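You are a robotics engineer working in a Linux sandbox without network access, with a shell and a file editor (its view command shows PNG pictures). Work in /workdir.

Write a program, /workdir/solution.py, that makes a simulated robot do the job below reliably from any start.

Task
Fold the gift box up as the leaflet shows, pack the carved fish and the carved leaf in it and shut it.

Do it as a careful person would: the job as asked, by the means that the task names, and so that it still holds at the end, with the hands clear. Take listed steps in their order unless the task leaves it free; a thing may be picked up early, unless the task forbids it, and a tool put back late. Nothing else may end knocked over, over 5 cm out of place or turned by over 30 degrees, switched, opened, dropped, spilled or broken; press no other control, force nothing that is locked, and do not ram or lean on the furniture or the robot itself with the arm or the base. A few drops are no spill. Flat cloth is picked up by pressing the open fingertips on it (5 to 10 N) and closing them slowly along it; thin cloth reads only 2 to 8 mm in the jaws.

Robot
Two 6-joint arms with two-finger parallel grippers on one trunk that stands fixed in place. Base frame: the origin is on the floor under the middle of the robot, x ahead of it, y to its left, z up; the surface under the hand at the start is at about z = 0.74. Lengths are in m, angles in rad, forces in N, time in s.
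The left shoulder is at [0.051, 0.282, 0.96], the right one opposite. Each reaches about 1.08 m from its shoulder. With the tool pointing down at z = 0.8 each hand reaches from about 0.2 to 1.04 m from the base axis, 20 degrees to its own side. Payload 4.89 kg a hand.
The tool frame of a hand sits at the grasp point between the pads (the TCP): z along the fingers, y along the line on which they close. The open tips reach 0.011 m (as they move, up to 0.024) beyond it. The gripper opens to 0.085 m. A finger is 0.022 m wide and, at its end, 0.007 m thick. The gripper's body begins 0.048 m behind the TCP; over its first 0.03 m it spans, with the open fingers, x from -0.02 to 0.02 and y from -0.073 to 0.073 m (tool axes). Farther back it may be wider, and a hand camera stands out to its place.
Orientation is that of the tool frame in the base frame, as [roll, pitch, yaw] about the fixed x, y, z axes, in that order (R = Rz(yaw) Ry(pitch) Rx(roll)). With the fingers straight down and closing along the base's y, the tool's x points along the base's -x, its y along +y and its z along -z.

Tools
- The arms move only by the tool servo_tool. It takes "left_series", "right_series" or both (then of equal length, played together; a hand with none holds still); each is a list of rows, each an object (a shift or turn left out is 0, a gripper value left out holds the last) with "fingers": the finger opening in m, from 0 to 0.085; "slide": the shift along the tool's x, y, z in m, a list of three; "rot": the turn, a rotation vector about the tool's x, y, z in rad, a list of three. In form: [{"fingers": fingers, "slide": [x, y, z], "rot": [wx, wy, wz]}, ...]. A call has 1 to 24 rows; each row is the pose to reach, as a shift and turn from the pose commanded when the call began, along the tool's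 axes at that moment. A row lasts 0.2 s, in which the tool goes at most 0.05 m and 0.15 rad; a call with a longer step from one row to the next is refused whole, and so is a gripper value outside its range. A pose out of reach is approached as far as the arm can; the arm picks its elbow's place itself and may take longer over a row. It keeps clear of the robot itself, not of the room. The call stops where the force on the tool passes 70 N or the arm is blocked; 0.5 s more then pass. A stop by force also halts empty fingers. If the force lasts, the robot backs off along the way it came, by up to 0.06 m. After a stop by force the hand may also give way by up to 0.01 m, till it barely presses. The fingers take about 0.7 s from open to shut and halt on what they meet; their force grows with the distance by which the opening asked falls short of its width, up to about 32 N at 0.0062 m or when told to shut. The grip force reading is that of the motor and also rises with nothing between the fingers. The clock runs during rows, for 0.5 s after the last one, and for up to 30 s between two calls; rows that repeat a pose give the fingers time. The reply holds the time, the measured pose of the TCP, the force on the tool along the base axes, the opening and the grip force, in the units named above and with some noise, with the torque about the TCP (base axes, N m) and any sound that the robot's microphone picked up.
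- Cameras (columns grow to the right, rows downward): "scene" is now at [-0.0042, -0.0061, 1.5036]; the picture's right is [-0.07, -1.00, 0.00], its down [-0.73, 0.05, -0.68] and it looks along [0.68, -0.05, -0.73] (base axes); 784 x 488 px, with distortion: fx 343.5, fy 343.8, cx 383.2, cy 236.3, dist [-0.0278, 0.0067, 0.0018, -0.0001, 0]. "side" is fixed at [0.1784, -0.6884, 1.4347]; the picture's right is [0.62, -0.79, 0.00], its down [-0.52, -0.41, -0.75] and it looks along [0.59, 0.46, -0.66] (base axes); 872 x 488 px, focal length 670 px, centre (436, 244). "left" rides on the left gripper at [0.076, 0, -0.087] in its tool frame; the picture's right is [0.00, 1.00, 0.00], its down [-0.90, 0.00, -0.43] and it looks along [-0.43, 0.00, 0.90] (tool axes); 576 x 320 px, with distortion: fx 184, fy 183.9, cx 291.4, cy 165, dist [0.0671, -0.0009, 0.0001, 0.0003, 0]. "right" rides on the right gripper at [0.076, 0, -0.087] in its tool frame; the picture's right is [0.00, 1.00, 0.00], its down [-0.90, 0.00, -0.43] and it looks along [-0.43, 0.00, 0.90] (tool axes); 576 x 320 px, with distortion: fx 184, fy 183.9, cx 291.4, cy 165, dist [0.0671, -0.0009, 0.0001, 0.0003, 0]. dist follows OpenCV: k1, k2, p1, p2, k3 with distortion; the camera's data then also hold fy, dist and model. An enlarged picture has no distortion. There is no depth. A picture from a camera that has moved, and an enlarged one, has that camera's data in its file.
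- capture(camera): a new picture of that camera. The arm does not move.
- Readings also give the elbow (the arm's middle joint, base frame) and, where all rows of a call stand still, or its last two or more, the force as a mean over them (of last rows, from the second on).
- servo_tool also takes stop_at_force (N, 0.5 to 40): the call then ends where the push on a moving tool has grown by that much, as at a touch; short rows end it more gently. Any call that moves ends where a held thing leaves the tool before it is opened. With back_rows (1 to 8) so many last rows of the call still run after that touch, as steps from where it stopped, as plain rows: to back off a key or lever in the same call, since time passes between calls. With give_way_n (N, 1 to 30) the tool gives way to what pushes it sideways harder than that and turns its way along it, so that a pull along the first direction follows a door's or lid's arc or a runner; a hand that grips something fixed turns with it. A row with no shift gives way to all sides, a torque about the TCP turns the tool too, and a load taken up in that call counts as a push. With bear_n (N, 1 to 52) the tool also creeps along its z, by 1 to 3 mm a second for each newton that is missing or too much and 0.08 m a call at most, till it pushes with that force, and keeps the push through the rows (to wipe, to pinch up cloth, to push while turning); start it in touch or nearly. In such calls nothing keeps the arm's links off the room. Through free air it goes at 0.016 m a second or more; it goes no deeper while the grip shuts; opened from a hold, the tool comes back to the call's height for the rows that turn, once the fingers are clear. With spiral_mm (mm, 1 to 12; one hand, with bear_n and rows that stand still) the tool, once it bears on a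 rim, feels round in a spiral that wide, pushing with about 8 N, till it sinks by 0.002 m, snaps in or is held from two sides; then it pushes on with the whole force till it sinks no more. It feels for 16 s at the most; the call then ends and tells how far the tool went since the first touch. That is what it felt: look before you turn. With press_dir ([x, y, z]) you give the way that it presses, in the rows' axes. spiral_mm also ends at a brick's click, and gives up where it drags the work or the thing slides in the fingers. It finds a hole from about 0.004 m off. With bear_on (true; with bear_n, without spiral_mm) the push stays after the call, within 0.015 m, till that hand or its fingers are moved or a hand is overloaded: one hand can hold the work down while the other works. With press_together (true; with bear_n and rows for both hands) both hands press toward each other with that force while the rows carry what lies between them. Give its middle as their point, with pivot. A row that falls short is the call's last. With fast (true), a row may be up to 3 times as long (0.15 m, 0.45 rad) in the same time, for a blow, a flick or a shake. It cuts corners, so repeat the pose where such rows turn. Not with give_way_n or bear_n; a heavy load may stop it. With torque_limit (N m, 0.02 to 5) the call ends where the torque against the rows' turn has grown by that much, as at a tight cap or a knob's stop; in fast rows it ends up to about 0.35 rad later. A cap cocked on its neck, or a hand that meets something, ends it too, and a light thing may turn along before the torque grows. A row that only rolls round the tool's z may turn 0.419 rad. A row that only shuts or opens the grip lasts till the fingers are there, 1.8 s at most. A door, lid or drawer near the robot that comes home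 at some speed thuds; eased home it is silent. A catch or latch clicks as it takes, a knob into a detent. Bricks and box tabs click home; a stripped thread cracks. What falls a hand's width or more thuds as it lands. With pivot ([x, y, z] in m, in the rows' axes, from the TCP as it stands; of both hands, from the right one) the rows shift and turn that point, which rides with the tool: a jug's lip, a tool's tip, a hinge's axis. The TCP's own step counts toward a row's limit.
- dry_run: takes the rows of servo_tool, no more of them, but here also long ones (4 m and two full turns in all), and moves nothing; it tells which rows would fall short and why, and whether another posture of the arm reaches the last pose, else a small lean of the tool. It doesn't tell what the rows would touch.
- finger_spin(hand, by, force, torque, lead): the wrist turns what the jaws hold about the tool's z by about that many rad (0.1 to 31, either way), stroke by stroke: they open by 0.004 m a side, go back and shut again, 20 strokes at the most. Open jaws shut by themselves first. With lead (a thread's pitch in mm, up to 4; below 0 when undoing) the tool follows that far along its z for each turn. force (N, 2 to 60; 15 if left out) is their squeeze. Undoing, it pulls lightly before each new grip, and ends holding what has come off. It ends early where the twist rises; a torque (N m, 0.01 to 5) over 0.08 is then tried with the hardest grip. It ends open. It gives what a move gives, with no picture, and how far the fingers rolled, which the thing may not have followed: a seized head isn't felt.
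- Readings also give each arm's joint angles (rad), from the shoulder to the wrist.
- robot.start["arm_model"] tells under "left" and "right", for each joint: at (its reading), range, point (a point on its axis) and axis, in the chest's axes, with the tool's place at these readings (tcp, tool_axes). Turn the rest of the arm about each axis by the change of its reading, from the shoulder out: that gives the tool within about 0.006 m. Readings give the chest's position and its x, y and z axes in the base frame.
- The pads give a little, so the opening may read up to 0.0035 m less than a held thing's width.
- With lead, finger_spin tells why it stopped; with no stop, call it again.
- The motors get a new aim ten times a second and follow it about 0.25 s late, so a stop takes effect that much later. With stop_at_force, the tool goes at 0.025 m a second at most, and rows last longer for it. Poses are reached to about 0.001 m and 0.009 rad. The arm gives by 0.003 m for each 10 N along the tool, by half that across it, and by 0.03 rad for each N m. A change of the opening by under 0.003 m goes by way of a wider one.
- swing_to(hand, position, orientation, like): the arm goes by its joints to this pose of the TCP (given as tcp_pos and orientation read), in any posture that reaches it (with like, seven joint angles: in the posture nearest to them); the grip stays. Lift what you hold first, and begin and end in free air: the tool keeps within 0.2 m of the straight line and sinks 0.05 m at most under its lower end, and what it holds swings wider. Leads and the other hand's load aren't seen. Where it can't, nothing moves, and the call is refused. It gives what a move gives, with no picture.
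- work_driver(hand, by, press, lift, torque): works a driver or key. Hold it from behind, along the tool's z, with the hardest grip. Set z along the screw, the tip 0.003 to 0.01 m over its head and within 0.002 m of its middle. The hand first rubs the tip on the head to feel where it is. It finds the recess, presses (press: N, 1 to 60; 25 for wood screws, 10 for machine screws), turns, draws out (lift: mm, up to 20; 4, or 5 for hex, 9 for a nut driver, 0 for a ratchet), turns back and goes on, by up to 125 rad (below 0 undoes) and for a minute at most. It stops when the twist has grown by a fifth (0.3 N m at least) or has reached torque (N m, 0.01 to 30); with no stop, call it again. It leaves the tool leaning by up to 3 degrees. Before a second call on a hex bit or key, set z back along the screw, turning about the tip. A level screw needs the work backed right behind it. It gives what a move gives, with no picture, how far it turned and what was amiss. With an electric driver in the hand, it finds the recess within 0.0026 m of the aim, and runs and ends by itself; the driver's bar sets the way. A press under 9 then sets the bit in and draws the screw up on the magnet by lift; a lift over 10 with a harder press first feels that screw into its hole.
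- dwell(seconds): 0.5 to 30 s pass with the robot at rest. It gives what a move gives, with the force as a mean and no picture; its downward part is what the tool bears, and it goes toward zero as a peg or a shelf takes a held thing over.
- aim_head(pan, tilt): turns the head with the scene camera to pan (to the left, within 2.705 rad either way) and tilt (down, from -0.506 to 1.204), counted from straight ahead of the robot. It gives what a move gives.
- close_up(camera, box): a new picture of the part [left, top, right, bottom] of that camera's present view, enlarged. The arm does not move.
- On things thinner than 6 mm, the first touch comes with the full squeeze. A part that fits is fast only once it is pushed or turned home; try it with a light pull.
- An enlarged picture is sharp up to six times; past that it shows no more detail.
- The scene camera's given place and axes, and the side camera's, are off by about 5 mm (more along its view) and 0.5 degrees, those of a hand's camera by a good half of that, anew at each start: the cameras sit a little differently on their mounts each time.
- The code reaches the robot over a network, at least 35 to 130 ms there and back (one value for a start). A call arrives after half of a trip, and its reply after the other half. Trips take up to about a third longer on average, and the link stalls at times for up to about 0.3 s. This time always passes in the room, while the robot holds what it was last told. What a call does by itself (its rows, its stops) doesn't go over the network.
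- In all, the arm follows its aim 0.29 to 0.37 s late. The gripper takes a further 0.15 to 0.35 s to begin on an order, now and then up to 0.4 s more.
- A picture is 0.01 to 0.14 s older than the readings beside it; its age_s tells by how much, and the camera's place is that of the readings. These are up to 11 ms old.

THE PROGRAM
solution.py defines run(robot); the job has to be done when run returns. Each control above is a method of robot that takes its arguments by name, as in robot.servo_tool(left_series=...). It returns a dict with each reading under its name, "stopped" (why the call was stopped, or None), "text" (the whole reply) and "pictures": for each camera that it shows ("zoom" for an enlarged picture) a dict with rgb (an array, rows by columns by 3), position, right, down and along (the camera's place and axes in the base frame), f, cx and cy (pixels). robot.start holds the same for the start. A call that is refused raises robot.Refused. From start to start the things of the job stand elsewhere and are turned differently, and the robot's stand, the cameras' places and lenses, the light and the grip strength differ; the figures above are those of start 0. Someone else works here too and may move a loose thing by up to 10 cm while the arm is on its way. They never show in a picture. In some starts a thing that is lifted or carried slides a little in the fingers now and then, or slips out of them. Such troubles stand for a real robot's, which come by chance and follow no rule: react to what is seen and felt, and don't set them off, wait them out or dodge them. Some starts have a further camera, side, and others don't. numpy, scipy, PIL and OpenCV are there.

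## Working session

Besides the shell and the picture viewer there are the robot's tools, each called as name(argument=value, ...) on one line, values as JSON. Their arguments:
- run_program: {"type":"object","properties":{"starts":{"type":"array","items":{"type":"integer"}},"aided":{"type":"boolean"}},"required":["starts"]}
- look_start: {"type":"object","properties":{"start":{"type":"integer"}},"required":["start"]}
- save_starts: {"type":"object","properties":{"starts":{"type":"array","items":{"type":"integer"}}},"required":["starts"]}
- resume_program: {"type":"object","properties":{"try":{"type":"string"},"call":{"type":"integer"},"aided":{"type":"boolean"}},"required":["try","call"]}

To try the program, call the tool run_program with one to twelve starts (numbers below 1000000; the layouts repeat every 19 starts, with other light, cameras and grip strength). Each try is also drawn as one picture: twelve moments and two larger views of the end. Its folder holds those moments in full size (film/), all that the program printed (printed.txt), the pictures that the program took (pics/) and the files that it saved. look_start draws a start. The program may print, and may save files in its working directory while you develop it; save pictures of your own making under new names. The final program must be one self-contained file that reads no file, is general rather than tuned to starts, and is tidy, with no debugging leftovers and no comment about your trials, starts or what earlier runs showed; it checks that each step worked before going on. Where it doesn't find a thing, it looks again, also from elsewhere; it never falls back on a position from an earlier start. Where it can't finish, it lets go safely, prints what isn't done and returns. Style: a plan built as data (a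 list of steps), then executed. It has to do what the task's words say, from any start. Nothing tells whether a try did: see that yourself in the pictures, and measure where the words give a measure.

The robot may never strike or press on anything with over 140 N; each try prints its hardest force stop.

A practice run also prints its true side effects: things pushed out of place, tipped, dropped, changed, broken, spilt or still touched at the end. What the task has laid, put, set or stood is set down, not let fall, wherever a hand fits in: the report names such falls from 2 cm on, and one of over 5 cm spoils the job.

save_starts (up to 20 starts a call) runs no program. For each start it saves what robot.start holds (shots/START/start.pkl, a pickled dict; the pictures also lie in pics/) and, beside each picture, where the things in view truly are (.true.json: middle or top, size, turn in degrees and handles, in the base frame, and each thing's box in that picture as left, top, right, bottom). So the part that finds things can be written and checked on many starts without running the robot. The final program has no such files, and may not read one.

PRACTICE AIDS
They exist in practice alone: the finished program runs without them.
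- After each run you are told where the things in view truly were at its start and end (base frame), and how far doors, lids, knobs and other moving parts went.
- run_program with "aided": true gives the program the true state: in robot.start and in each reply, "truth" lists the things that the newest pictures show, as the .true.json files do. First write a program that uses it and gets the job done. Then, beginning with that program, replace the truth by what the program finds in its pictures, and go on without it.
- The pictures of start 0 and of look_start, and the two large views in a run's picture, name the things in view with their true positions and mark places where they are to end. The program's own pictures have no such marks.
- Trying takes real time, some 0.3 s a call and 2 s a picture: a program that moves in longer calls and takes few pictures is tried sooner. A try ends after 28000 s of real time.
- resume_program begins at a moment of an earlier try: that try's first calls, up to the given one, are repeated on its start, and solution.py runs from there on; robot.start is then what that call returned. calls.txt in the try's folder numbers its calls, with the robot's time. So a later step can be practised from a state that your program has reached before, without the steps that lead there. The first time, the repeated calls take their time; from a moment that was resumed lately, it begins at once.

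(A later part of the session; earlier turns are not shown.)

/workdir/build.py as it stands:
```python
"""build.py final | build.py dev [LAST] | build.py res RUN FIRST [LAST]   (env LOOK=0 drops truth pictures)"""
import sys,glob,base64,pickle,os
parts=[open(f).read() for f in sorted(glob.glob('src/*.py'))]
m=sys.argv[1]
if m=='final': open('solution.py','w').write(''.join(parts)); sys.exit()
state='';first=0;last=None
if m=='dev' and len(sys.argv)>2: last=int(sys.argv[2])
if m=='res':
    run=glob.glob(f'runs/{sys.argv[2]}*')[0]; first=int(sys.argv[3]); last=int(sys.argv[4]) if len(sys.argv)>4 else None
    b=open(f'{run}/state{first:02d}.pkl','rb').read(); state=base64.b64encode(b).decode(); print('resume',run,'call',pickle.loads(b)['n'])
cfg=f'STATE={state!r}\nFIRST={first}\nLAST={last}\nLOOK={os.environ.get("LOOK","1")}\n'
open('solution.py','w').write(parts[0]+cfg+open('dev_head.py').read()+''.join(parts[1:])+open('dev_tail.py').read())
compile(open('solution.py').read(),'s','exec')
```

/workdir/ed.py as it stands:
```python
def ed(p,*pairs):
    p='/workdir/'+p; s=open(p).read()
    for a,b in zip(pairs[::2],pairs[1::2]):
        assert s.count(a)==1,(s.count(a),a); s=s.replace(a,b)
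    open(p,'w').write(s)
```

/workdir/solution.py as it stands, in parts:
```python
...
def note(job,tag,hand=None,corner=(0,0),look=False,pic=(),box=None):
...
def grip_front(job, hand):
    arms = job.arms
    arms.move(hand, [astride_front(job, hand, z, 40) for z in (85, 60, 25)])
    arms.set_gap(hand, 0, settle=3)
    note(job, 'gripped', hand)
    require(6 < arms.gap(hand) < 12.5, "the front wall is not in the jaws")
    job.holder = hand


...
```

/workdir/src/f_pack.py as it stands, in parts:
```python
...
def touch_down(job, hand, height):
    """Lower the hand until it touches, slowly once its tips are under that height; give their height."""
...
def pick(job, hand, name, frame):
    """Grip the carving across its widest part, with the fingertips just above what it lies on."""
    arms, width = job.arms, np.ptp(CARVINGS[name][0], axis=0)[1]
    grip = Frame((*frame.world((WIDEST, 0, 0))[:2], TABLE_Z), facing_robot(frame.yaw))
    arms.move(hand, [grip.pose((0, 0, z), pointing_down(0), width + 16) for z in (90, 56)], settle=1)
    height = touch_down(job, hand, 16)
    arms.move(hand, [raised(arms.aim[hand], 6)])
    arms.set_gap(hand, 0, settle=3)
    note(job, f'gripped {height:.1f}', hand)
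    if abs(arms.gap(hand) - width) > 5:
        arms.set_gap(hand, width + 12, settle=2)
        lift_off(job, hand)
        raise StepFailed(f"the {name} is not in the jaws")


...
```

run_program(starts=[19,27,28,29,13,33,34,35,36,44], aided=true)

```text
start 19: the program ran to its end; ended at 453 s after 221 calls; force stops 0; side effects: none; picture: runs/037_start19/film.png
truly, at the start (base frame, m): gift box middle [0.763, -0.146, 0.741], turned 99.0 degrees; carved fish middle [0.705, 0.243, 0.758], turned -173.0 degrees; gift box inside top [0.761, -0.146, 0.743], turned 99.0 degrees; carved leaf middle [0.717, 0.16, 0.758], turned -173.0 degrees; gift box left lid wing middle [0.604, -0.271, 0.741], turned to 0.0 degrees (shut 90.0, open 0.0); gift box left back ear middle [0.692, -0.267, 0.741], turned to 0.0 degrees (shut 90.0, open 0.0); gift box lid middle [0.592, -0.173, 0.741], turned to -0.0 degrees (shut 90.0, open 0.0); gift box lid flap middle [0.513, -0.185, 0.741], turned to 0.0 degrees (shut 90.0, open 0.0); gift box back wall middle [0.675, -0.16, 0.741], turned to -0.0 degrees (shut 90.0, open 0.0); gift box left side middle [0.78, -0.254, 0.741], turned to 0.0 degrees (shut 90.0, open 0.0); gift box right lid wing middle [0.574, -0.075, 0.741], turned to 0.0 degrees (shut 90.0, open 0.0); gift box right back ear middle [0.659, -0.052, 0.741], turned to 0.0 degrees (shut 90.0, open 0.0); gift box left front ear middle [0.87, -0.24, 0.741], turned to -0.0 degrees (shut 90.0, open 0.0); order board middle [0.71, 0.201, 0.744], turned -173.0 degrees; gift box front wall middle [0.851, -0.132, 0.741], turned to -0.0 degrees (shut 90.0, open 0.0); gift box right side middle [0.746, -0.038, 0.741], turned to 0.0 degrees (shut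 90.0, open 0.0)
truly, at the end (base frame, m): gift box middle [0.59, -0.088, 0.741], turned -92.0 degrees; carved fish middle [0.587, -0.121, 0.752], turned 150.0 degrees; gift box inside top [0.592, -0.088, 0.743], turned -92.0 degrees; carved leaf middle [0.589, -0.051, 0.752], turned 149.0 degrees; duster middle [0.636, 0.449, 0.758], its own corners [[0.697, 0.512, 0.741], [0.738, 0.393, 0.753], [0.51, 0.388, 0.741], [0.594, 0.556, 0.741]], 34% lying open; gift box right lid wing middle [0.589, -0.171, 0.77], turned to 87.4 degrees (shut 90.0, open 0.0); gift box right side middle [0.588, -0.175, 0.764], turned to 89.1 degrees (shut 90.0, open 0.0); gift box right front ear middle [0.525, -0.144, 0.764], turned to 89.6 degrees (shut 90.0, open 0.0); gift box wall top middle [0.527, -0.086, 0.787], turned to 88.4 degrees (shut 90.0, open 0.0); gift box right back ear middle [0.651, -0.152, 0.764], turned to 91.5 degrees (shut 90.0, open 0.0); gift box lid flap middle [0.534, -0.086, 0.768], turned to 90.7 degrees (shut 90.0, open 0.0); gift box front wall middle [0.524, -0.086, 0.764], turned to 89.3 degrees (shut 90.0, open 0.0); order board middle [0.71, 0.201, 0.744], turned -173.0 degrees; gift box inner wall middle [0.531, -0.086, 0.765], turned to 90.7 degrees (shut 90.0, open 0.0); gift box lid middle [0.595, -0.088, 0.786], turned to 89.5 degrees (shut 90.0, open 0.0); orange t-shirt middle [0.841, 0.427, 0.783], its own corners (two of the hem, then the upper outer ends) [[0.85, 0.333, 0.744], [0.824, 0.437, 0.742], [0.969, 0.347, 0.752], [0.775, 0.363, 0.741]], the middle of its top edge [0.874, 0.537, 0.744], 12% lying open
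truly, parts that move: gift box left lid wing turns from 90 (shut) to 0 (open) degrees: 0 at the start, -0.2 to 100.5 on the way, 87.4 at the end; gift box left back ear turns from 90 (shut) to 0 (open) degrees: 0 at the start, -78.8 to 172 on the way, 91.4 at the end; gift box lid turns from 90 (shut) to 0 (open) degrees: -0 at the start, -0.3 to 89.5 on the way, 89.5 at the end; gift box lid flap turns from 90 (shut) to 0 (open) degrees: 0 at the start, 0 to 116.1 on the way, 90.7 at the end; gift box back wall turns from 90 (shut) to 0 (open) degrees: -0 at the start, -1.1 to 90.6 on the way, 90.6 at the end; gift box left side turns from 90 (shut) to 0 (open) degrees: 0 at the start, -0.1 to 161.6 on the way, 89.1 at the end; gift box right lid wing turns from 90 (shut) to 0 (open) degrees: 0 at the start, 0 to 95.7 on the way, 87.4 at the end; gift box right back ear turns from 90 (shut) to 0 (open) degrees: 0 at the start, -78.9 to 172 on the way, 91.5 at the end

start 27: the program ran to its end; ended at 425 s after 207 calls; force stops 0; side effects: none; picture: runs/037_start27/film.png
truly, at the start (base frame, m): gift box middle [0.778, -0.132, 0.741], turned -84.0 degrees; carved fish middle [0.702, 0.144, 0.758], turned -96.0 degrees; gift box inside top [0.779, -0.132, 0.743], turned -84.0 degrees; carved leaf middle [0.785, 0.137, 0.758], turned -96.0 degrees; gift box right front ear middle [0.698, -0.251, 0.741], turned to -0.0 degrees (shut 90.0, open 0.0); gift box inner wall middle [0.638, -0.148, 0.741], turned to 0.0 degrees (shut 90.0, open 0.0); duster middle [0.686, 0.349, 0.758], its own corners [[0.747, 0.412, 0.741], [0.788, 0.293, 0.753], [0.56, 0.288, 0.741], [0.644, 0.456, 0.741]], 34% lying open; gift box wall top middle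 [0.663, -0.145, 0.741], turned to -0.0 degrees (shut 90.0, open 0.0); gift box front wall middle [0.689, -0.142, 0.741], turned to -0.0 degrees (shut 90.0, open 0.0); gift box right side middle [0.789, -0.241, 0.741], turned to 0.0 degrees (shut 90.0, open 0.0); order board middle [0.743, 0.139, 0.744], turned -96.0 degrees
truly, at the end (base frame, m): gift box middle [0.634, -0.137, 0.741], turned -91.0 degrees; carved fish middle [0.638, -0.175, 0.752], turned -31.0 degrees; gift box inside top [0.635, -0.137, 0.743], turned -91.0 degrees; carved leaf middle [0.631, -0.096, 0.752], turned -29.0 degrees; duster middle [0.686, 0.349, 0.758], its own corners [[0.747, 0.412, 0.741], [0.788, 0.293, 0.753], [0.56, 0.288, 0.741], [0.644, 0.456, 0.741]], 34% lying open; gift box right front ear middle [0.569, -0.195, 0.764], turned to 89.6 degrees (shut 90.0, open 0.0); gift box right lid wing middle [0.634, -0.22, 0.77], turned to 87.4 degrees (shut 90.0, open 0.0); gift box right side middle [0.632, -0.224, 0.764], turned to 89.0 degrees (shut 90.0, open 0.0); gift box wall top middle [0.57, -0.136, 0.787], turned to 84.0 degrees (shut 90.0, open 0.0); gift box front wall middle [0.567, -0.136, 0.764], turned to 89.4 degrees (shut 90.0, open 0.0); gift box lid flap middle [0.577, -0.136, 0.768], turned to 90.8 degrees (shut 90.0, open 0.0); gift box inner wall middle [0.574, -0.136, 0.765], turned to 95.0 degrees (shut 90.0, open 0.0); gift box lid middle [0.638, -0.137, 0.786], turned to 89.5 degrees (shut 90.0, open 0.0); gift box right back ear middle [0.695, -0.2, 0.764], turned to 91.6 degrees (shut 90.0, open 0.0); gift box left front ear middle [0.571, -0.078, 0.764], turned to 89.6 degrees (shut 90.0, open 0.0); gift box back wall middle [0.7, -0.139, 0.764],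 turned to 90.5 degrees (shut 90.0, open 0.0)
truly, parts that move: gift box right front ear turns from 90 (shut) to 0 (open) degrees: -0 at the start, -78.8 to 158.9 on the way, 89.6 at the end; gift box inner wall turns from 90 (shut) to 0 (open) degrees: 0 at the start, 0 to 107 on the way, 95 at the end; gift box wall top turns from 90 (shut) to 0 (open) degrees: -0 at the start, -0 to 117.7 on the way, 84 at the end; gift box front wall turns from 90 (shut) to 0 (open) degrees: -0 at the start, -0 to 90.6 on the way, 89.4 at the end; gift box right side turns from 90 (shut) to 0 (open) degrees: 0 at the start, 0 to 161.4 on the way, 89 at the end; gift box left side turns from 90 (shut) to 0 (open) degrees: 0 at the start, 0 to 161.3 on the way, 89 at the end; gift box right back ear turns from 90 (shut) to 0 (open) degrees: 0 at the start, -78.8 to 172.1 on the way, 91.6 at the end; gift box left back ear turns from 90 (shut) to 0 (open) degrees: 0 at the start, -78.8 to 172 on the way, 90.4 at the end

start 28: the program ran to its end; ended at 434 s after 211 calls; force stops 0; side effects: none; picture: runs/037_start28/film.png
truly, at the start (base frame, m): gift box middle [0.766, -0.091, 0.741], turned -94.0 degrees; carved fish middle [0.635, 0.179, 0.758], turned -81.0 degrees; gift box inside top [0.768, -0.091, 0.743], turned -94.0 degrees; carved leaf middle [0.718, 0.194, 0.758], turned -81.0 degrees; gift box right front ear middle [0.667, -0.193, 0.741], turned to -0.0 degrees (shut 90.0, open 0.0); order board middle [0.677, 0.185, 0.744], turned -81.0 degrees; gift box inner wall middle [0.626, -0.081, 0.741], turned to 0.0 degrees (shut 90.0, open 0.0); gift box wall top middle [0.651, -0.083, 0.741], turned to -0.0 degrees (shut 90.0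, open 0.0); gift box right side middle [0.758, -0.2, 0.741], turned to 0.0 degrees (shut 90.0, open 0.0); gift box front wall middle [0.677, -0.085, 0.741], turned to -0.0 degrees (shut 90.0, open 0.0); duster middle [0.686, 0.399, 0.758], its own corners [[0.747, 0.461, 0.741], [0.788, 0.343, 0.753], [0.56, 0.338, 0.741], [0.644, 0.506, 0.741]], 34% lying open; gift box left front ear middle [0.682, 0.024, 0.741], turned to -0.0 degrees (shut 90.0, open 0.0); gift box right back ear middle [0.847, -0.206, 0.741], turned to 0.0 degrees (shut 90.0, open 0.0); gift box left side middle [0.774, 0.018, 0.741], turned to 0.0 degrees (shut 90.0, open 0.0); orange t-shirt middle [0.891, 0.377, 0.783], its own corners (two of the hem, then the upper outer ends) [[0.9, 0.283, 0.744], [0.874, 0.387, 0.742], [1.019, 0.297, 0.752], [0.825, 0.312, 0.741]], the middle of its top edge [0.924, 0.487, 0.744], 12% lying open; gift box back wall middle [0.855, -0.097, 0.741], turned to -0.0 degrees (shut 90.0, open 0.0)
truly, at the end (base frame, m): gift box middle [0.641, -0.093, 0.741], turned -90.0 degrees; carved fish middle [0.648, -0.128, 0.752], turned -29.0 degrees; gift box inside top [0.642, -0.093, 0.743], turned -90.0 degrees; carved leaf middle [0.641, -0.054, 0.752], turned -28.0 degrees; duster middle [0.686, 0.399, 0.758], its own corners [[0.747, 0.461, 0.741], [0.788, 0.343, 0.753], [0.56, 0.338, 0.741], [0.644, 0.506, 0.741]], 34% lying open; gift box right front ear middle [0.578, -0.152, 0.765], turned to 89.6 degrees (shut 90.0, open 0.0); gift box right lid wing middle [0.643, -0.176, 0.77], turned to 87.4 degrees (shut 90.0, open 0.0); gift box right side middle [0.641, -0.18, 0.764], turned to 89.0 degrees (shut 90.0, open 0.0); gift box wall top middle [0.577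, -0.094, 0.787], turned to 86.1 degrees (shut 90.0, open 0.0); order board middle [0.677, 0.185, 0.744], turned -81.0 degrees; gift box front wall middle [0.574, -0.094, 0.764], turned to 89.3 degrees (shut 90.0, open 0.0); gift box lid flap middle [0.584, -0.094, 0.769], turned to 91.1 degrees (shut 90.0, open 0.0); gift box inner wall middle [0.581, -0.094, 0.765], turned to 92.9 degrees (shut 90.0, open 0.0); gift box right back ear middle [0.703, -0.154, 0.764], turned to 92.1 degrees (shut 90.0, open 0.0); gift box lid middle [0.645, -0.093, 0.787], turned to 89.1 degrees (shut 90.0, open 0.0)
truly, parts that move: gift box right front ear turns from 90 (shut) to 0 (open) degrees: -0 at the start, -78.9 to 159 on the way, 89.6 at the end; gift box inner wall turns from 90 (shut) to 0 (open) degrees: 0 at the start, 0 to 108.9 on the way, 92.9 at the end; gift box wall top turns from 90 (shut) to 0 (open) degrees: -0 at the start, -0 to 118.1 on the way, 86.1 at the end; gift box right side turns from 90 (shut) to 0 (open) degrees: 0 at the start, -0.1 to 161.2 on the way, 89 at the end; gift box front wall turns from 90 (shut) to 0 (open) degrees: -0 at the start, -0 to 90.6 on the way, 89.3 at the end; gift box left front ear turns from 90 (shut) to 0 (open) degrees: -0 at the start, -78.9 to 157 on the way, 89.6 at the end; gift box right back ear turns from 90 (shut) to 0 (open) degrees: 0 at the start, -78.9 to 172 on the way, 92.1 at the end; gift box left side turns from 90 (shut) to 0 (open) degrees: 0 at the start, 0 to 161.3 on the way, 89 at the end

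start 29: the program ran to its end; ended at 414 s after 216 calls; force stops 0; side effects: none; picture: runs/037_start29/film.png
truly, at the start (base frame, m): gift box middle [0.719, -0.056, 0.741], turned -64.0 degrees; carved fish middle [0.676, 0.267, 0.758], turned 177.0 degrees; gift box inside top [0.721, -0.055, 0.743], turned -64.0 degrees; carved leaf middle [0.673, 0.183, 0.758], turned 177.0 degrees; order board middle [0.673, 0.225, 0.744], turned 177.0 degrees; duster middle [0.636, 0.449, 0.758], its own corners [[0.697, 0.511, 0.741], [0.738, 0.393, 0.753], [0.51, 0.388, 0.741], [0.594, 0.556, 0.741]], 34% lying open; gift box inner wall middle [0.592, -0.117, 0.741], turned to 0.0 degrees (shut 90.0, open 0.0); gift box wall top middle [0.615, -0.106, 0.741], turned to -0.0 degrees (shut 90.0, open 0.0); gift box right front ear middle [0.683, -0.194, 0.741], turned to -0.0 degrees (shut 90.0, open 0.0); gift box front wall middle [0.639, -0.095, 0.741], turned to -0.0 degrees (shut 90.0, open 0.0); gift box left front ear middle [0.589, 0.003, 0.741], turned to -0.0 degrees (shut 90.0, open 0.0); gift box right side middle [0.766, -0.154, 0.741], turned to 0.0 degrees (shut 90.0, open 0.0); orange t-shirt middle [0.841, 0.427, 0.783], its own corners (two of the hem, then the upper outer ends) [[0.85, 0.333, 0.744], [0.824, 0.437, 0.742], [0.969, 0.347, 0.752], [0.775, 0.362, 0.741]], the middle of its top edge [0.874, 0.537, 0.744], 12% lying open; gift box left side middle [0.672, 0.043, 0.741], turned to 0.0 degrees (shut 90.0, open 0.0); gift box left back ear middle [0.752, 0.081, 0.741], turned to 0.0 degrees (shut 90.0, open 0.0); gift box left lid wing middle [0.835, 0.109, 0.741], turned to 0.0 degrees (shut 90.0, open 0.0)
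truly, at the end (base frame, m): gift box middle [0.578, -0.059, 0.741], turned -90.0 degrees; carved fish middle [0.58, -0.095, 0.752], turned 151.0 degrees; gift box inside top [0.58, -0.059, 0.743], turned -90.0 degrees; carved leaf middle [0.581, -0.022, 0.752], turned 150.0 degrees; duster middle [0.636, 0.449, 0.758], its own corners [[0.697, 0.511, 0.741], [0.738, 0.393, 0.753], [0.51, 0.388, 0.741], [0.594, 0.556, 0.741]], 34% lying open; gift box right lid wing middle [0.58, -0.142, 0.77], turned to 87.4 degrees (shut 90.0, open 0.0); gift box right side middle [0.578, -0.146, 0.764], turned to 89.0 degrees (shut 90.0, open 0.0); order board middle [0.673, 0.225, 0.744], turned 177.0 degrees; gift box right front ear middle [0.515, -0.117, 0.764], turned to 89.6 degrees (shut 90.0, open 0.0); gift box right back ear middle [0.641, -0.121, 0.764], turned to 90.5 degrees (shut 90.0, open 0.0); gift box wall top middle [0.515, -0.059, 0.787], turned to 87.4 degrees (shut 90.0, open 0.0); orange t-shirt middle [0.841, 0.427, 0.783], its own corners (two of the hem, then the upper outer ends) [[0.85, 0.333, 0.744], [0.824, 0.437, 0.742], [0.969, 0.347, 0.752], [0.775, 0.362, 0.741]], the middle of its top edge [0.874, 0.537, 0.744], 12% lying open; gift box lid flap middle [0.522, -0.059, 0.769], turned to 90.9 degrees (shut 90.0, open 0.0); gift box front wall middle [0.512, -0.059, 0.764], turned to 89.3 degrees (shut 90.0, open 0.0); gift box inner wall middle [0.519, -0.059, 0.765], turned to 91.7 degrees (shut 90.0, open 0.0); gift box lid middle [0.583, -0.059, 0.787], turned to 89.3 degrees (shut 90.0, open 0.0)
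truly, parts that move: gift box inner wall turns from 90 (shut) to 0 (open) degrees: 0 at the start, 0 to 106.9 on the way, 91.7 at the end; gift box wall top turns from 90 (shut) to 0 (open) degrees: -0 at the start, -0 to 115.3 on the way, 87.4 at the end; gift box right front ear turns from 90 (shut) to 0 (open) degrees: -0 at the start, -78.9 to 157.2 on the way, 89.6 at the end; gift box front wall turns from 90 (shut) to 0 (open) degrees: -0 at the start, -0 to 90.6 on the way, 89.3 at the end; gift box left front ear turns from 90 (shut) to 0 (open) degrees: -0 at the start, -78.9 to 156.5 on the way, 89.6 at the end; gift box right side turns from 90 (shut) to 0 (open) degrees: 0 at the start, 0 to 161.4 on the way, 89 at the end; gift box left side turns from 90 (shut) to 0 (open) degrees: 0 at the start, -0.2 to 161.4 on the way, 89 at the end; gift box left back ear turns from 90 (shut) to 0 (open) degrees: 0 at the start, -78.9 to 172 on the way, 90.7 at the end

start 13: the program ran to its end; ended at 405 s after 208 calls; force stops 0; side effects: none; picture: runs/037_start13/film.png
truly, at the start (base frame, m): gift box middle [0.581, -0.143, 0.741], turned -110.0 degrees; carved fish middle [0.552, 0.091, 0.758], turned -51.0 degrees; gift box inside top [0.582, -0.144, 0.743], turned -110.0 degrees; carved leaf middle [0.617, 0.145, 0.758], turned -51.0 degrees; gift box right lid wing middle [0.712, -0.297, 0.741], turned to 0.0 degrees (shut 90.0, open 0.0); gift box right back ear middle [0.626, -0.276, 0.741], turned to 0.0 degrees (shut 90.0, open 0.0); gift box lid middle [0.743, -0.203, 0.741], turned to -0.0 degrees (shut 90.0, open 0.0); gift box back wall middle [0.664, -0.174, 0.741], turned to -0.0 degrees (shut 90.0,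 open 0.0); gift box lid flap middle [0.818, -0.23, 0.741], turned to 0.0 degrees (shut 90.0, open 0.0); gift box right side middle [0.543, -0.246, 0.741], turned to 0.0 degrees (shut 90.0, open 0.0); gift box left lid wing middle [0.78, -0.111, 0.741], turned to 0.0 degrees (shut 90.0, open 0.0); orange t-shirt middle [0.791, 0.327, 0.783], its own corners (two of the hem, then the upper outer ends) [[0.8, 0.233, 0.744], [0.774, 0.337, 0.742], [0.919, 0.247, 0.752], [0.725, 0.263, 0.741]], the middle of its top edge [0.824, 0.437, 0.744], 12% lying open; box leaflet middle [0.886, -0.507, 0.873], turned -77.0 degrees; gift box left back ear middle [0.701, -0.072, 0.741], turned to 0.0 degrees (shut 90.0, open 0.0); duster middle [0.586, 0.349, 0.758], its own corners [[0.647, 0.412, 0.741], [0.688, 0.293, 0.753], [0.46, 0.288, 0.741], [0.544, 0.456, 0.741]], 34% lying open; gift box right front ear middle [0.457, -0.214, 0.741], turned to -0.0 degrees (shut 90.0, open 0.0)
truly, at the end (base frame, m): gift box middle [0.525, -0.152, 0.741], turned -98.0 degrees; carved fish middle [0.528, -0.188, 0.752], turned -35.0 degrees; gift box inside top [0.527, -0.153, 0.743], turned -98.0 degrees; carved leaf middle [0.531, -0.115, 0.752], turned -37.0 degrees; duster middle [0.586, 0.349, 0.758], its own corners [[0.647, 0.412, 0.741], [0.688, 0.293, 0.753], [0.46, 0.288, 0.741], [0.544, 0.456, 0.741]], 34% lying open; gift box right lid wing middle [0.516, -0.235, 0.77], turned to 87.4 degrees (shut 90.0, open 0.0); gift box right side middle [0.514, -0.238, 0.764], turned to 89.1 degrees (shut 90.0, open 0.0); gift box right front ear middle [0.455, -0.202, 0.764], turned to 89.6 degrees (shut 90.0, open 0.0); gift box right back ear middle [0.579, -0.221, 0.764], turned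 to 91.7 degrees (shut 90.0, open 0.0); gift box lid middle [0.53, -0.153, 0.786], turned to 89.6 degrees (shut 90.0, open 0.0); gift box wall top middle [0.462, -0.144, 0.787], turned to 87.0 degrees (shut 90.0, open 0.0); gift box lid flap middle [0.469, -0.145, 0.768], turned to 90.6 degrees (shut 90.0, open 0.0); gift box inner wall middle [0.466, -0.144, 0.765], turned to 92.1 degrees (shut 90.0, open 0.0); gift box front wall middle [0.459, -0.143, 0.764], turned to 89.3 degrees (shut 90.0, open 0.0); gift box back wall middle [0.591, -0.161, 0.764], turned to 90.6 degrees (shut 90.0, open 0.0); orange t-shirt middle [0.791, 0.327, 0.783], its own corners (two of the hem, then the upper outer ends) [[0.8, 0.233, 0.744], [0.774, 0.337, 0.742], [0.919, 0.247, 0.752], [0.725, 0.263, 0.741]], the middle of its top edge [0.824, 0.437, 0.744], 12% lying open
truly, parts that move: gift box right lid wing turns from 90 (shut) to 0 (open) degrees: 0 at the start, -0.4 to 97.1 on the way, 87.4 at the end; gift box right back ear turns from 90 (shut) to 0 (open) degrees: 0 at the start, -78.9 to 172 on the way, 91.7 at the end; gift box lid turns from 90 (shut) to 0 (open) degrees: -0 at the start, -0.3 to 89.6 on the way, 89.6 at the end; gift box back wall turns from 90 (shut) to 0 (open) degrees: -0 at the start, -1.2 to 90.6 on the way, 90.6 at the end; gift box lid flap turns from 90 (shut) to 0 (open) degrees: 0 at the start, 0 to 112.1 on the way, 90.6 at the end; gift box right side turns from 90 (shut) to 0 (open) degrees: 0 at the start, 0 to 161.5 on the way, 89.1 at the end; gift box left lid wing turns from 90 (shut) to 0 (open) degrees: 0 at the start, 0 to 102.4 on the way, 87.4 at the end; gift box left back ear turns from 90 (shut) to 0 (open) degrees: 0 at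 the start, -78.9 to 172 on the way, 92 at the end

start 33: the program ran to its end; ended at 424 s after 213 calls; force stops 0; side effects: none; picture: runs/037_start33/film.png
truly, at the start (base frame, m): gift box middle [0.628, -0.09, 0.741], turned -87.0 degrees; carved fish middle [0.605, 0.177, 0.758], turned -19.0 degrees; gift box inside top [0.63, -0.089, 0.743], turned -87.0 degrees; carved leaf middle [0.631, 0.257, 0.758], turned -19.0 degrees; gift box right front ear middle [0.542, -0.203, 0.741], turned to -0.0 degrees (shut 90.0, open 0.0); gift box right side middle [0.634, -0.199, 0.741], turned to 0.0 degrees (shut 90.0, open 0.0); gift box right back ear middle [0.723, -0.193, 0.741], turned to 0.0 degrees (shut 90.0, open 0.0); gift box front wall middle [0.539, -0.094, 0.741], turned to -0.0 degrees (shut 90.0, open 0.0); gift box wall top middle [0.513, -0.096, 0.741], turned to -0.0 degrees (shut 90.0, open 0.0); gift box inner wall middle [0.488, -0.097, 0.741], turned to -0.0 degrees (shut 90.0, open 0.0); gift box back wall middle [0.717, -0.085, 0.741], turned to -0.0 degrees (shut 90.0, open 0.0); gift box right lid wing middle [0.809, -0.178, 0.741], turned to 0.0 degrees (shut 90.0, open 0.0); order board middle [0.619, 0.217, 0.744], turned -19.0 degrees; gift box left front ear middle [0.53, 0.014, 0.741], turned to -0.0 degrees (shut 90.0, open 0.0); gift box left side middle [0.622, 0.019, 0.741], turned to 0.0 degrees (shut 90.0, open 0.0); gift box lid middle [0.801, -0.08, 0.741], turned to -0.0 degrees (shut 90.0, open 0.0)
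truly, at the end (base frame, m): gift box middle [0.58, -0.08, 0.741], turned -91.0 degrees; carved fish middle [0.585, -0.119, 0.752], turned -31.0 degrees; gift box inside top [0.581, -0.08, 0.743], turned -91.0 degrees; carved leaf middle [0.577, -0.039, 0.752], turned -29.0 degrees; duster middle [0.636, 0.449, 0.758], its own corners [[0.697, 0.511, 0.741], [0.738, 0.393, 0.753], [0.51, 0.388, 0.741], [0.594, 0.556, 0.741]], 34% lying open; order board middle [0.619, 0.217, 0.744], turned -19.0 degrees; gift box right lid wing middle [0.58, -0.163, 0.77], turned to 87.4 degrees (shut 90.0, open 0.0); gift box right side middle [0.579, -0.167, 0.764], turned to 89.0 degrees (shut 90.0, open 0.0); gift box right front ear middle [0.516, -0.137, 0.764], turned to 89.6 degrees (shut 90.0, open 0.0); gift box right back ear middle [0.641, -0.142, 0.764], turned to 91.8 degrees (shut 90.0, open 0.0); gift box wall top middle [0.516, -0.079, 0.787], turned to 85.5 degrees (shut 90.0, open 0.0); gift box lid flap middle [0.523, -0.079, 0.768], turned to 90.8 degrees (shut 90.0, open 0.0); gift box front wall middle [0.513, -0.079, 0.764], turned to 89.3 degrees (shut 90.0, open 0.0); gift box inner wall middle [0.52, -0.079, 0.765], turned to 93.6 degrees (shut 90.0, open 0.0); gift box lid middle [0.584, -0.08, 0.787], turned to 89.4 degrees (shut 90.0, open 0.0); orange t-shirt middle [0.841, 0.427, 0.783], its own corners (two of the hem, then the upper outer ends) [[0.85, 0.333, 0.744], [0.824, 0.437, 0.742], [0.969, 0.347, 0.752], [0.775, 0.362, 0.741]], the middle of its top edge [0.874, 0.537, 0.744], 12% lying open
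truly, parts that move: gift box right front ear turns from 90 (shut) to 0 (open) degrees: -0 at the start, -78.8 to 157.9 on the way, 89.6 at the end; gift box right side turns from 90 (shut) to 0 (open) degrees: 0 at the start, -0.1 to 161.5 on the way, 89 at the end; gift box right back ear turns from 90 (shut) to 0 (open) degrees: 0 at the start, -78.8 to 172 on the way, 91.8 at the end; gift box front wall turns from 90 (shut) to 0 (open) degrees: -0 at the start, -0 to 90.6 on the way, 89.3 at the end; gift box wall top turns from 90 (shut) to 0 (open) degrees: -0 at the start, -0 to 119.7 on the way, 85.5 at the end; gift box inner wall turns from 90 (shut) to 0 (open) degrees: -0 at the start, -0 to 105.4 on the way, 93.6 at the end; gift box back wall turns from 90 (shut) to 0 (open) degrees: -0 at the start, -1.1 to 90.6 on the way, 90.5 at the end; gift box right lid wing turns from 90 (shut) to 0 (open) degrees: 0 at the start, -0.4 to 95.7 on the way, 87.4 at the end

start 34: the program ran to its end; ended at 424 s after 217 calls; force stops 0; side effects: none; picture: runs/037_start34/film.png
truly, at the start (base frame, m): gift box middle [0.786, -0.141, 0.741], turned -62.0 degrees; carved fish middle [0.698, 0.18, 0.758], turned -111.0 degrees; gift box inside top [0.788, -0.14, 0.743], turned -62.0 degrees; carved leaf middle [0.777, 0.151, 0.758], turned -111.0 degrees; gift box inner wall middle [0.661, -0.206, 0.741], turned to 0.0 degrees (shut 90.0, open 0.0); gift box wall top middle [0.684, -0.195, 0.741], turned to -0.0 degrees (shut 90.0, open 0.0); gift box front wall middle [0.707, -0.183, 0.741], turned to -0.0 degrees (shut 90.0, open 0.0); gift box right front ear middle [0.755, -0.28, 0.741], turned to -0.0 degrees (shut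 90.0, open 0.0); gift box left front ear middle [0.654, -0.087, 0.741], turned to -0.0 degrees (shut 90.0, open 0.0); gift box right side middle [0.837, -0.238, 0.741], turned to 0.0 degrees (shut 90.0, open 0.0); order board middle [0.737, 0.165, 0.744], turned -111.0 degrees; gift box left side middle [0.736, -0.044, 0.741], turned to 0.0 degrees (shut 90.0, open 0.0); duster middle [0.686, 0.399, 0.758], its own corners [[0.747, 0.462, 0.741], [0.788, 0.343, 0.753], [0.56, 0.338, 0.741], [0.644, 0.506, 0.741]], 34% lying open; gift box back wall middle [0.865, -0.1, 0.741], turned to -0.0 degrees (shut 90.0, open 0.0); gift box right back ear middle [0.915, -0.197, 0.741], turned to 0.0 degrees (shut 90.0, open 0.0); gift box left back ear middle [0.814, -0.004, 0.741], turned to 0.0 degrees (shut 90.0, open 0.0)
truly, at the end (base frame, m): gift box middle [0.636, -0.124, 0.741], turned -90.0 degrees; carved fish middle [0.634, -0.159, 0.752], turned 150.0 degrees; carved leaf middle [0.637, -0.085, 0.752], turned 151.0 degrees; duster middle [0.686, 0.399, 0.758], its own corners [[0.747, 0.462, 0.741], [0.788, 0.343, 0.753], [0.56, 0.338, 0.741], [0.644, 0.506, 0.741]], 34% lying open; gift box right front ear middle [0.573, -0.182, 0.765], turned to 89.6 degrees (shut 90.0, open 0.0); gift box right lid wing middle [0.638, -0.207, 0.77], turned to 87.4 degrees (shut 90.0, open 0.0); gift box right side middle [0.636, -0.211, 0.764], turned to 89.0 degrees (shut 90.0, open 0.0); gift box wall top middle [0.573, -0.124, 0.787], turned to 86.4 degrees (shut 90.0, open 0.0); gift box lid flap middle [0.58, -0.124, 0.769], turned to 91.1 degrees (shut 90.0, open 0.0); gift box front wall middle [0.569, -0.124, 0.764], turned to 89.3 degrees (shut 90.0, open 0.0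); gift box inner wall middle [0.577, -0.124, 0.765], turned to 92.7 degrees (shut 90.0, open 0.0); gift box lid middle [0.641, -0.124, 0.787], turned to 89.1 degrees (shut 90.0, open 0.0); gift box right back ear middle [0.699, -0.185, 0.764], turned to 92.0 degrees (shut 90.0, open 0.0); gift box left front ear middle [0.573, -0.066, 0.765], turned to 89.6 degrees (shut 90.0, open 0.0); gift box back wall middle [0.703, -0.124, 0.764], turned to 90.6 degrees (shut 90.0, open 0.0); order board middle [0.737, 0.165, 0.744], turned -111.0 degrees
truly, parts that move: gift box inner wall turns from 90 (shut) to 0 (open) degrees: 0 at the start, 0 to 107.9 on the way, 92.7 at the end; gift box wall top turns from 90 (shut) to 0 (open) degrees: -0 at the start, -0 to 119.1 on the way, 86.4 at the end; gift box front wall turns from 90 (shut) to 0 (open) degrees: -0 at the start, -0 to 90.7 on the way, 89.3 at the end; gift box right front ear turns from 90 (shut) to 0 (open) degrees: -0 at the start, -78.9 to 158.6 on the way, 89.6 at the end; gift box left front ear turns from 90 (shut) to 0 (open) degrees: -0 at the start, -78.8 to 159.7 on the way, 89.6 at the end; gift box right side turns from 90 (shut) to 0 (open) degrees: 0 at the start, 0 to 161.2 on the way, 89 at the end; gift box left side turns from 90 (shut) to 0 (open) degrees: 0 at the start, 0 to 161.4 on the way, 89 at the end; gift box back wall turns from 90 (shut) to 0 (open) degrees: -0 at the start, -1.1 to 90.6 on the way, 90.6 at the end

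start 35: the program ran to its end; ended at 440 s after 214 calls; force stops 0; side effects: none; picture: runs/037_start35/film.png
truly, at the start (base frame, m): gift box middle [0.695, -0.155, 0.741], turned -72.0 degrees; carved fish middle [0.701, 0.079, 0.758], turned -4.0 degrees; gift box inside top [0.697, -0.154, 0.743], turned -72.0 degrees; carved leaf middle [0.705, 0.163, 0.758], turned -4.0 degrees; gift box inner wall middle [0.561, -0.197, 0.741], turned to -0.0 degrees (shut 90.0, open 0.0); gift box right front ear middle [0.641, -0.286, 0.741], turned to -0.0 degrees (shut 90.0, open 0.0); gift box wall top middle [0.586, -0.189, 0.741], turned to -0.0 degrees (shut 90.0, open 0.0); gift box front wall middle [0.61, -0.181, 0.741], turned to -0.0 degrees (shut 90.0, open 0.0); duster middle [0.686, 0.399, 0.758], its own corners [[0.747, 0.462, 0.741], [0.788, 0.343, 0.753], [0.56, 0.338, 0.741], [0.644, 0.506, 0.741]], 34% lying open; order board middle [0.704, 0.121, 0.744], turned -4.0 degrees; gift box right side middle [0.728, -0.259, 0.741], turned to 0.0 degrees (shut 90.0, open 0.0); gift box left front ear middle [0.575, -0.078, 0.741], turned to -0.0 degrees (shut 90.0, open 0.0); orange t-shirt middle [0.891, 0.377, 0.783], its own corners (two of the hem, then the upper outer ends) [[0.9, 0.283, 0.744], [0.874, 0.387, 0.742], [1.019, 0.297, 0.752], [0.825, 0.313, 0.741]], the middle of its top edge [0.924, 0.487, 0.744], 12% lying open; gift box left side middle [0.662, -0.05, 0.741], turned to 0.0 degrees (shut 90.0, open 0.0); gift box right back ear middle [0.813, -0.232, 0.741], turned to 0.0 degrees (shut 90.0, open 0.0); gift box back wall middle [0.781, -0.128, 0.741], turned to -0.0 degrees (shut 90.0, open 0.0)
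truly, at the end (base frame, m): gift box middle [0.628, -0.159, 0.741], turned -90.0 degrees; carved fish middle [0.636, -0.197, 0.752], turned -30.0 degrees; gift box inside top [0.63, -0.159, 0.743], turned -90.0 degrees; carved leaf middle [0.628, -0.121, 0.752], turned -31.0 degrees; gift box right front ear middle [0.565, -0.217, 0.765], turned to 89.6 degrees (shut 90.0, open 0.0); duster middle [0.686, 0.399, 0.758], its own corners [[0.747, 0.462, 0.741], [0.788, 0.343, 0.753], [0.56, 0.338, 0.741], [0.644, 0.506, 0.741]], 34% lying open; gift box right lid wing middle [0.629, -0.242, 0.77], turned to 87.4 degrees (shut 90.0, open 0.0); gift box right side middle [0.628, -0.246, 0.764], turned to 89.0 degrees (shut 90.0, open 0.0); gift box wall top middle [0.565, -0.159, 0.787], turned to 86.4 degrees (shut 90.0, open 0.0); gift box lid flap middle [0.572, -0.159, 0.769], turned to 91.1 degrees (shut 90.0, open 0.0); gift box front wall middle [0.561, -0.159, 0.764], turned to 89.3 degrees (shut 90.0, open 0.0); gift box inner wall middle [0.569, -0.159, 0.765], turned to 92.6 degrees (shut 90.0, open 0.0); gift box lid middle [0.633, -0.159, 0.787], turned to 89.2 degrees (shut 90.0, open 0.0); gift box right back ear middle [0.69, -0.221, 0.764], turned to 92.1 degrees (shut 90.0, open 0.0); gift box left front ear middle [0.565, -0.1, 0.765], turned to 89.6 degrees (shut 90.0, open 0.0); gift box back wall middle [0.695, -0.16, 0.764], turned to 90.6 degrees (shut 90.0, open 0.0)
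truly, parts that move: gift box inner wall turns from 90 (shut) to 0 (open) degrees: -0 at the start, -0 to 109.5 on the way, 92.6 at the end; gift box right front ear turns from 90 (shut) to 0 (open) degrees: -0 at the start, -78.9 to 159.3 on the way, 89.6 at the end; gift box wall top turns from 90 (shut) to 0 (open) degrees: -0 at the start, -0 to 116.7 on the way, 86.4 at the end; gift box front wall turns from 90 (shut) to 0 (open) degrees: -0 at the start, -0 to 90.7 on the way, 89.3 at the end; gift box right side turns from 90 (shut) to 0 (open) degrees: 0 at the start, -0.1 to 161.5 on the way, 89 at the end; gift box left front ear turns from 90 (shut) to 0 (open) degrees: -0 at the start, -78.7 to 158.7 on the way, 89.6 at the end; gift box left side turns from 90 (shut) to 0 (open) degrees: 0 at the start, -0.1 to 161.1 on the way, 89 at the end; gift box right back ear turns from 90 (shut) to 0 (open) degrees: 0 at the start, -78.9 to 172 on the way, 92.1 at the end

start 36: the program ran to its end; ended at 431 s after 222 calls; force stops 0; side effects: none; picture: runs/037_start36/film.png
truly, at the start (base frame, m): gift box middle [0.577, -0.076, 0.741], turned 158.0 degrees; carved fish middle [0.748, 0.296, 0.758], turned -149.0 degrees; gift box inside top [0.577, -0.078, 0.743], turned 158.0 degrees; carved leaf middle [0.793, 0.225, 0.758], turned -149.0 degrees; gift box back wall middle [0.545, -0.159, 0.741], turned to -0.0 degrees (shut 90.0, open 0.0); gift box lid middle [0.514, -0.238, 0.741], turned to -0.0 degrees (shut 90.0, open 0.0); gift box right back ear middle [0.444, -0.119, 0.741], turned to 0.0 degrees (shut 90.0, open 0.0); gift box right lid wing middle [0.421, -0.204, 0.741], turned to 0.0 degrees (shut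 90.0, open 0.0); gift box left back ear middle [0.646, -0.199, 0.741], turned to 0.0 degrees (shut 90.0, open 0.0); gift box left lid wing middle [0.604, -0.276, 0.741], turned to 0.0 degrees (shut 90.0, open 0.0); gift box lid flap middle [0.484, -0.311, 0.741], turned to 0.0 degrees (shut 90.0, open 0.0); order board middle [0.77, 0.26, 0.744], turned -149.0 degrees; gift box right side middle [0.476, -0.036, 0.741], turned to 0.0 degrees (shut 90.0, open 0.0); gift box left side middle [0.679, -0.117, 0.741], turned to 0.0 degrees (shut 90.0, open 0.0); gift box front wall middle [0.61, 0.007, 0.741], turned to -0.0 degrees (shut 90.0, open 0.0); gift box inner wall middle [0.629, 0.054, 0.741], turned to -0.0 degrees (shut 90.0, open 0.0)
truly, at the end (base frame, m): gift box middle [0.534, -0.028, 0.741], turned -91.0 degrees; carved fish middle [0.532, -0.065, 0.752], turned 148.0 degrees; gift box inside top [0.536, -0.028, 0.743], turned -91.0 degrees; carved leaf middle [0.537, 0.008, 0.752], turned 150.0 degrees; duster middle [0.586, 0.499, 0.758], its own corners [[0.647, 0.561, 0.741], [0.688, 0.443, 0.753], [0.46, 0.438, 0.741], [0.544, 0.606, 0.741]], 34% lying open; gift box right side middle [0.532, -0.115, 0.764], turned to 89.1 degrees (shut 90.0, open 0.0); gift box right lid wing middle [0.534, -0.111, 0.769], turned to 87.4 degrees (shut 90.0, open 0.0); orange t-shirt middle [0.791, 0.477, 0.783], its own corners (two of the hem, then the upper outer ends) [[0.8, 0.383, 0.744], [0.774, 0.487, 0.742], [0.919, 0.397, 0.752], [0.725, 0.412, 0.741]], the middle of its top edge [0.824, 0.587, 0.744], 12% lying open; gift box right front ear middle [0.469, -0.085, 0.764], turned to 89.6 degrees (shut 90.0, open 0.0); gift box right back ear middle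 [0.595, -0.091, 0.764], turned to 92.8 degrees (shut 90.0, open 0.0); order board middle [0.77, 0.26, 0.744], turned -149.0 degrees; gift box left side middle [0.536, 0.058, 0.764], turned to 89.1 degrees (shut 90.0, open 0.0); gift box left lid wing middle [0.538, 0.054, 0.769], turned to 87.4 degrees (shut 90.0, open 0.0); gift box wall top middle [0.471, -0.027, 0.787], turned to 87.2 degrees (shut 90.0, open 0.0)
truly, parts that move: gift box back wall turns from 90 (shut) to 0 (open) degrees: -0 at the start, -1.1 to 90.7 on the way, 90.6 at the end; gift box lid turns from 90 (shut) to 0 (open) degrees: -0 at the start, -0.3 to 89.7 on the way, 89.7 at the end; gift box right back ear turns from 90 (shut) to 0 (open) degrees: 0 at the start, -78.9 to 172 on the way, 92.8 at the end; gift box right lid wing turns from 90 (shut) to 0 (open) degrees: 0 at the start, -0.1 to 97.8 on the way, 87.4 at the end; gift box left back ear turns from 90 (shut) to 0 (open) degrees: 0 at the start, -78.8 to 172 on the way, 92.2 at the end; gift box left lid wing turns from 90 (shut) to 0 (open) degrees: 0 at the start, 0 to 99.9 on the way, 87.4 at the end; gift box lid flap turns from 90 (shut) to 0 (open) degrees: 0 at the start, 0 to 116.7 on the way, 90.6 at the end; gift box right side turns from 90 (shut) to 0 (open) degrees: 0 at the start, -0.1 to 161.4 on the way, 89.1 at the end

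start 44: the program ran to its end; ended at 422 s after 209 calls; force stops 0; side effects: none; picture: runs/037_start44/film.png
truly, at the start (base frame, m): gift box middle [0.78, -0.177, 0.741], turned -86.0 degrees; carved fish middle [0.623, 0.059, 0.758], turned -6.0 degrees; gift box inside top [0.782, -0.177, 0.743], turned -86.0 degrees; carved leaf middle [0.631, 0.142, 0.758], turned -6.0 degrees; gift box right front ear middle [0.696, -0.292, 0.741], turned to -0.0 degrees (shut 90.0, open 0.0); order board middle [0.628, 0.1, 0.744], turned -6.0 degrees; gift box inner wall middle [0.64, -0.187, 0.741], turned to 0.0 degrees (shut 90.0, open 0.0); gift box right side middle [0.788, -0.286, 0.741], turned to 0.0 degrees (shut 90.0, open 0.0); gift box wall top middle [0.665, -0.185, 0.741], turned to -0.0 degrees (shut 90.0, open 0.0); gift box front wall middle [0.691, -0.183, 0.741], turned to -0.0 degrees (shut 90.0, open 0.0); duster middle [0.686, 0.349, 0.758], its own corners [[0.747, 0.411, 0.741], [0.788, 0.293, 0.753], [0.56, 0.288, 0.741], [0.644, 0.456, 0.741]], 34% lying open; gift box left front ear middle [0.681, -0.075, 0.741], turned to -0.0 degrees (shut 90.0, open 0.0); gift box right back ear middle [0.876, -0.279, 0.741], turned to 0.0 degrees (shut 90.0, open 0.0); gift box left side middle [0.772, -0.068, 0.741], turned to 0.0 degrees (shut 90.0, open 0.0); gift box back wall middle [0.869, -0.171, 0.741], turned to -0.0 degrees (shut 90.0, open 0.0)
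truly, at the end (base frame, m): gift box middle [0.633, -0.189, 0.741], turned -91.0 degrees; carved fish middle [0.643, -0.224, 0.752], turned -30.0 degrees; gift box inside top [0.635, -0.189, 0.743], turned -91.0 degrees; carved leaf middle [0.637, -0.151, 0.752], turned -30.0 degrees; gift box right front ear middle [0.569, -0.247, 0.764], turned to 89.6 degrees (shut 90.0, open 0.0); gift box right lid wing middle [0.634, -0.272, 0.77], turned to 87.4 degrees (shut 90.0, open 0.0); gift box right side middle [0.632, -0.276, 0.764], turned to 89.0 degrees (shut 90.0, open 0.0); gift box wall top middle [0.57, -0.188, 0.787], turned to 84.6 degrees (shut 90.0, open 0.0); duster middle [0.686, 0.349, 0.758], its own corners [[0.747, 0.411, 0.741], [0.788, 0.293, 0.753], [0.56, 0.288, 0.741], [0.644, 0.456, 0.741]], 34% lying open; gift box front wall middle [0.566, -0.188, 0.764], turned to 89.4 degrees (shut 90.0, open 0.0); gift box lid flap middle [0.577, -0.188, 0.768], turned to 90.8 degrees (shut 90.0, open 0.0); gift box inner wall middle [0.574, -0.188, 0.765], turned to 94.5 degrees (shut 90.0, open 0.0); gift box lid middle [0.638, -0.189, 0.786], turned to 89.4 degrees (shut 90.0, open 0.0); gift box right back ear middle [0.695, -0.251, 0.764], turned to 93.0 degrees (shut 90.0, open 0.0); gift box left front ear middle [0.57, -0.13, 0.764], turned to 89.6 degrees (shut 90.0, open 0.0); gift box back wall middle [0.7, -0.19, 0.764], turned to 90.6 degrees (shut 90.0, open 0.0)
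truly, parts that move: gift box right front ear turns from 90 (shut) to 0 (open) degrees: -0 at the start, -78.9 to 157.9 on the way, 89.6 at the end; gift box inner wall turns from 90 (shut) to 0 (open) degrees: 0 at the start, 0 to 107.6 on the way, 94.5 at the end; gift box right side turns from 90 (shut) to 0 (open) degrees: 0 at the start, -0.1 to 161.3 on the way, 89 at the end; gift box wall top turns from 90 (shut) to 0 (open) degrees: -0 at the start, -0 to 117.8 on the way, 84.6 at the end; gift box front wall turns from 90 (shut) to 0 (open) degrees: -0 at the start, -0 to 90.6 on the way, 89.4 at the end; gift box left front ear turns from 90 (shut) to 0 (open) degrees: -0 at the start, -78.9 to 158.3 on the way, 89.6 at the end; gift box right back ear turns from 90 (shut) to 0 (open) degrees: 0 at the start, -78.8 to 172.1 on the way, 93 at the end; gift box left side turns from 90 (shut) to 0 (open) degrees: 0 at the start, 0 to 161.3 on the way, 89 at the end
```

```bash
cd /workdir && cp -r src bak/src_037; cat > S <<'EOF'
#!/bin/bash
# ./S RUNNO : outcome of each start
cd /workdir; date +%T; for d in runs/$1*; do echo "## $d"; cat $d/log.txt $d/printed.txt 2>/dev/null | grep -E "^Could|^Not|^The box|ajar|Error" | sed -E 's/ +/ /g; s/ajar \{.*\}//' | cut -c1-${2:-170} | uniq -c; done
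EOF
chmod +x S; ./S 037
```

```text
17:33:56
## runs/037_start13
      1 [206 405s] : fish[35. 10. 12.] leaf[-37. 3. 12.] box[0.1 2. 1. ] -0.2/0 BW91 LID90 FLAP91 RW87
      1 The box is folded, packed and shut.
## runs/037_start19
      1 [219 452s] : fish[33. -2. 12.] leaf[-37. -2. 12.] box[0.2 0.2 1. ] 0.1/0 LID90 FLAP91 RW87
      1 The box is folded, packed and shut.
## runs/037_start27
      1 [205 425s] : fish[38. 7. 12.] leaf[-41. -2. 12.] box[0.2 2. 1. ] -0.1/0 WT84 BW90 LID90 FLAP91 RW87
      1 The box is folded, packed and shut.
## runs/037_start28
      1 [209 434s] : fish[34. 8. 12.] leaf[-40. 1. 12.] box[-1. 1. 1.] -0.5/0 LID89 FLAP91 RW87
      1 The box is folded, packed and shut.
## runs/037_start29
      1 [214 414s] : fish[36. 2. 12.] leaf[-37. 4. 12.] box[-0.3 0.5 1. ] -0.2/0 LID89 FLAP91 RW87
      1 The box is folded, packed and shut.
## runs/037_start33
      1 [211 424s] : fish[39. 6. 12.] leaf[-41. -3. 12.] box[0. 0.9 1. ] -0.3/0 LID89 FLAP91 RW87
      1 The box is folded, packed and shut.
## runs/037_start34
      1 [215 424s] : fish[35. -2. 12.] leaf[-39. 2. 12.] box[-0.3 0.4 1. ] -0.4/0 BW91 LID89 FLAP91 RW87
      1 The box is folded, packed and shut.
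## runs/037_start35
      1 [212 440s] : fish[38. 10. 12.] leaf[-38. 1. 12.] box[-0.2 1.5 1. ] 0.5/0 BW91 LID89 FLAP91 LW87 RW87
      1 The box is folded, packed and shut.
## runs/037_start36
      1 [220 431s] : fish[37. -1. 12.] leaf[-36. 2. 12.] box[-0.3 0. 1. ] 0.6/0 LW87 RW87
      1 The box is folded, packed and shut.
## runs/037_start44
      1 [207 421s] : fish[34. 11. 12.] leaf[-38. 4. 12.] box[-0.4 0.9 1. ] -0.4/0 BW91 LID89 FLAP91 RW87
      1 The box is folded, packed and shut.
```

```bash
cd /workdir
python - <<'EOF'
from ed import ed
ed('build.py',"if m=='final': open('solution.py','w').write(''.join(parts)); sys.exit()",
"""if m=='final':
    text=''.join(l for l in ''.join(parts).splitlines(True) if not l.lstrip().startswith('note(')); assert 'note(' not in text
    open('solution.py','w').write(text); compile(text,'s','exec'); sys.exit()""")
ed('src/f_pack.py','''    height = touch_down(job, hand, 16)
''','''    touch_down(job, hand, 16)
''',"f'gripped {height:.1f}'","'gripped'")
EOF
python build.py final; wc solution.py; python -m pyflakes solution.py 2>&1 | head; awk 'length>130' solution.py | wc -l; grep -h "survey" runs/03[467]*/log.txt | grep -oE "survey \[[^]]*\]|d\[[^]]*\] [-0-9.]*" | paste - - | sed -E 's/ +/ /g' | awk -F'd\\[' '{split($2,a,/[] ]+/); x=(a[1]==""?a[2]:a[1]); y=(a[1]==""?a[3]:a[2]); if (x*x+y*y>150) print}'; sed -n '/== 11/,$p' runs/034_start13/log.txt | cut -c1-200; cat runs/034_start13/printed.txt
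```

```text
 1253  7734 60214 solution.py
python3.13: No module named pyflakes
6
survey [635, 425, 670]	d[12.6 7.6] 0.2
survey [735, 845, 925]	d[ 1.6 14.2] -0.1
survey [835, 820, 1070]	d[ 0.4 13.5] 0.0
survey [610, 810, 885]	d[15. 5.6] 0.1
survey [695, 795, 875]	d[-0.8 12.5] 0.3
survey [730, 900, 890]	d[-1.7 18.7] -0.1
[131 263s] == 11 fold the lid's wings in (460): box[-0.1  0.6  1. ] 0.2/0 BW36 RW43
[133 267s] locate 720 d[-0.7 -2.2] -0.3: box[-0.1  0.6  1. ] 0.2/0 BW36 FLAP61 RW43
     see fish 0.68 [558.   85.6 759. ] -44
     see fish 0.93 [551.2  90.8 759. ] -50
[139 278s] gripped 9.0: l tip[-246.5   11.1   12.3] F[-0.  -0.1 -0. ] g41.4 box[0.6 2.8 1. ] 0.5/0 BW36 LW43
   >> 140 ['stopped in row 7 (left hand): the held thing left the tool; the commanded pose is now the measured one']
FAILED pack the fish StepFailed('a move was stopped in row 7 (left hand): the held thing left the tool; the commanded pose is now the measured one') stow(job, hand, name, x)
[140 280s] failed: l tip[-155.9    8.1   62.6] F[0.6 0.1 0.1] g0.0 r tip[266.2 -18.1 247.3] F[ 0.3  0.6 -0.7] g85.0 box[0.6 2.8 1. ] 0.5/0 BW36 LW43
Not done: pack the fish a move was stopped in row 7 (left hand): the held thing left the tool; the commanded pose is now the measured one
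[142 280s] end: box[0.6 2.8 1. ] 0.5/0 BW36 LW43
```

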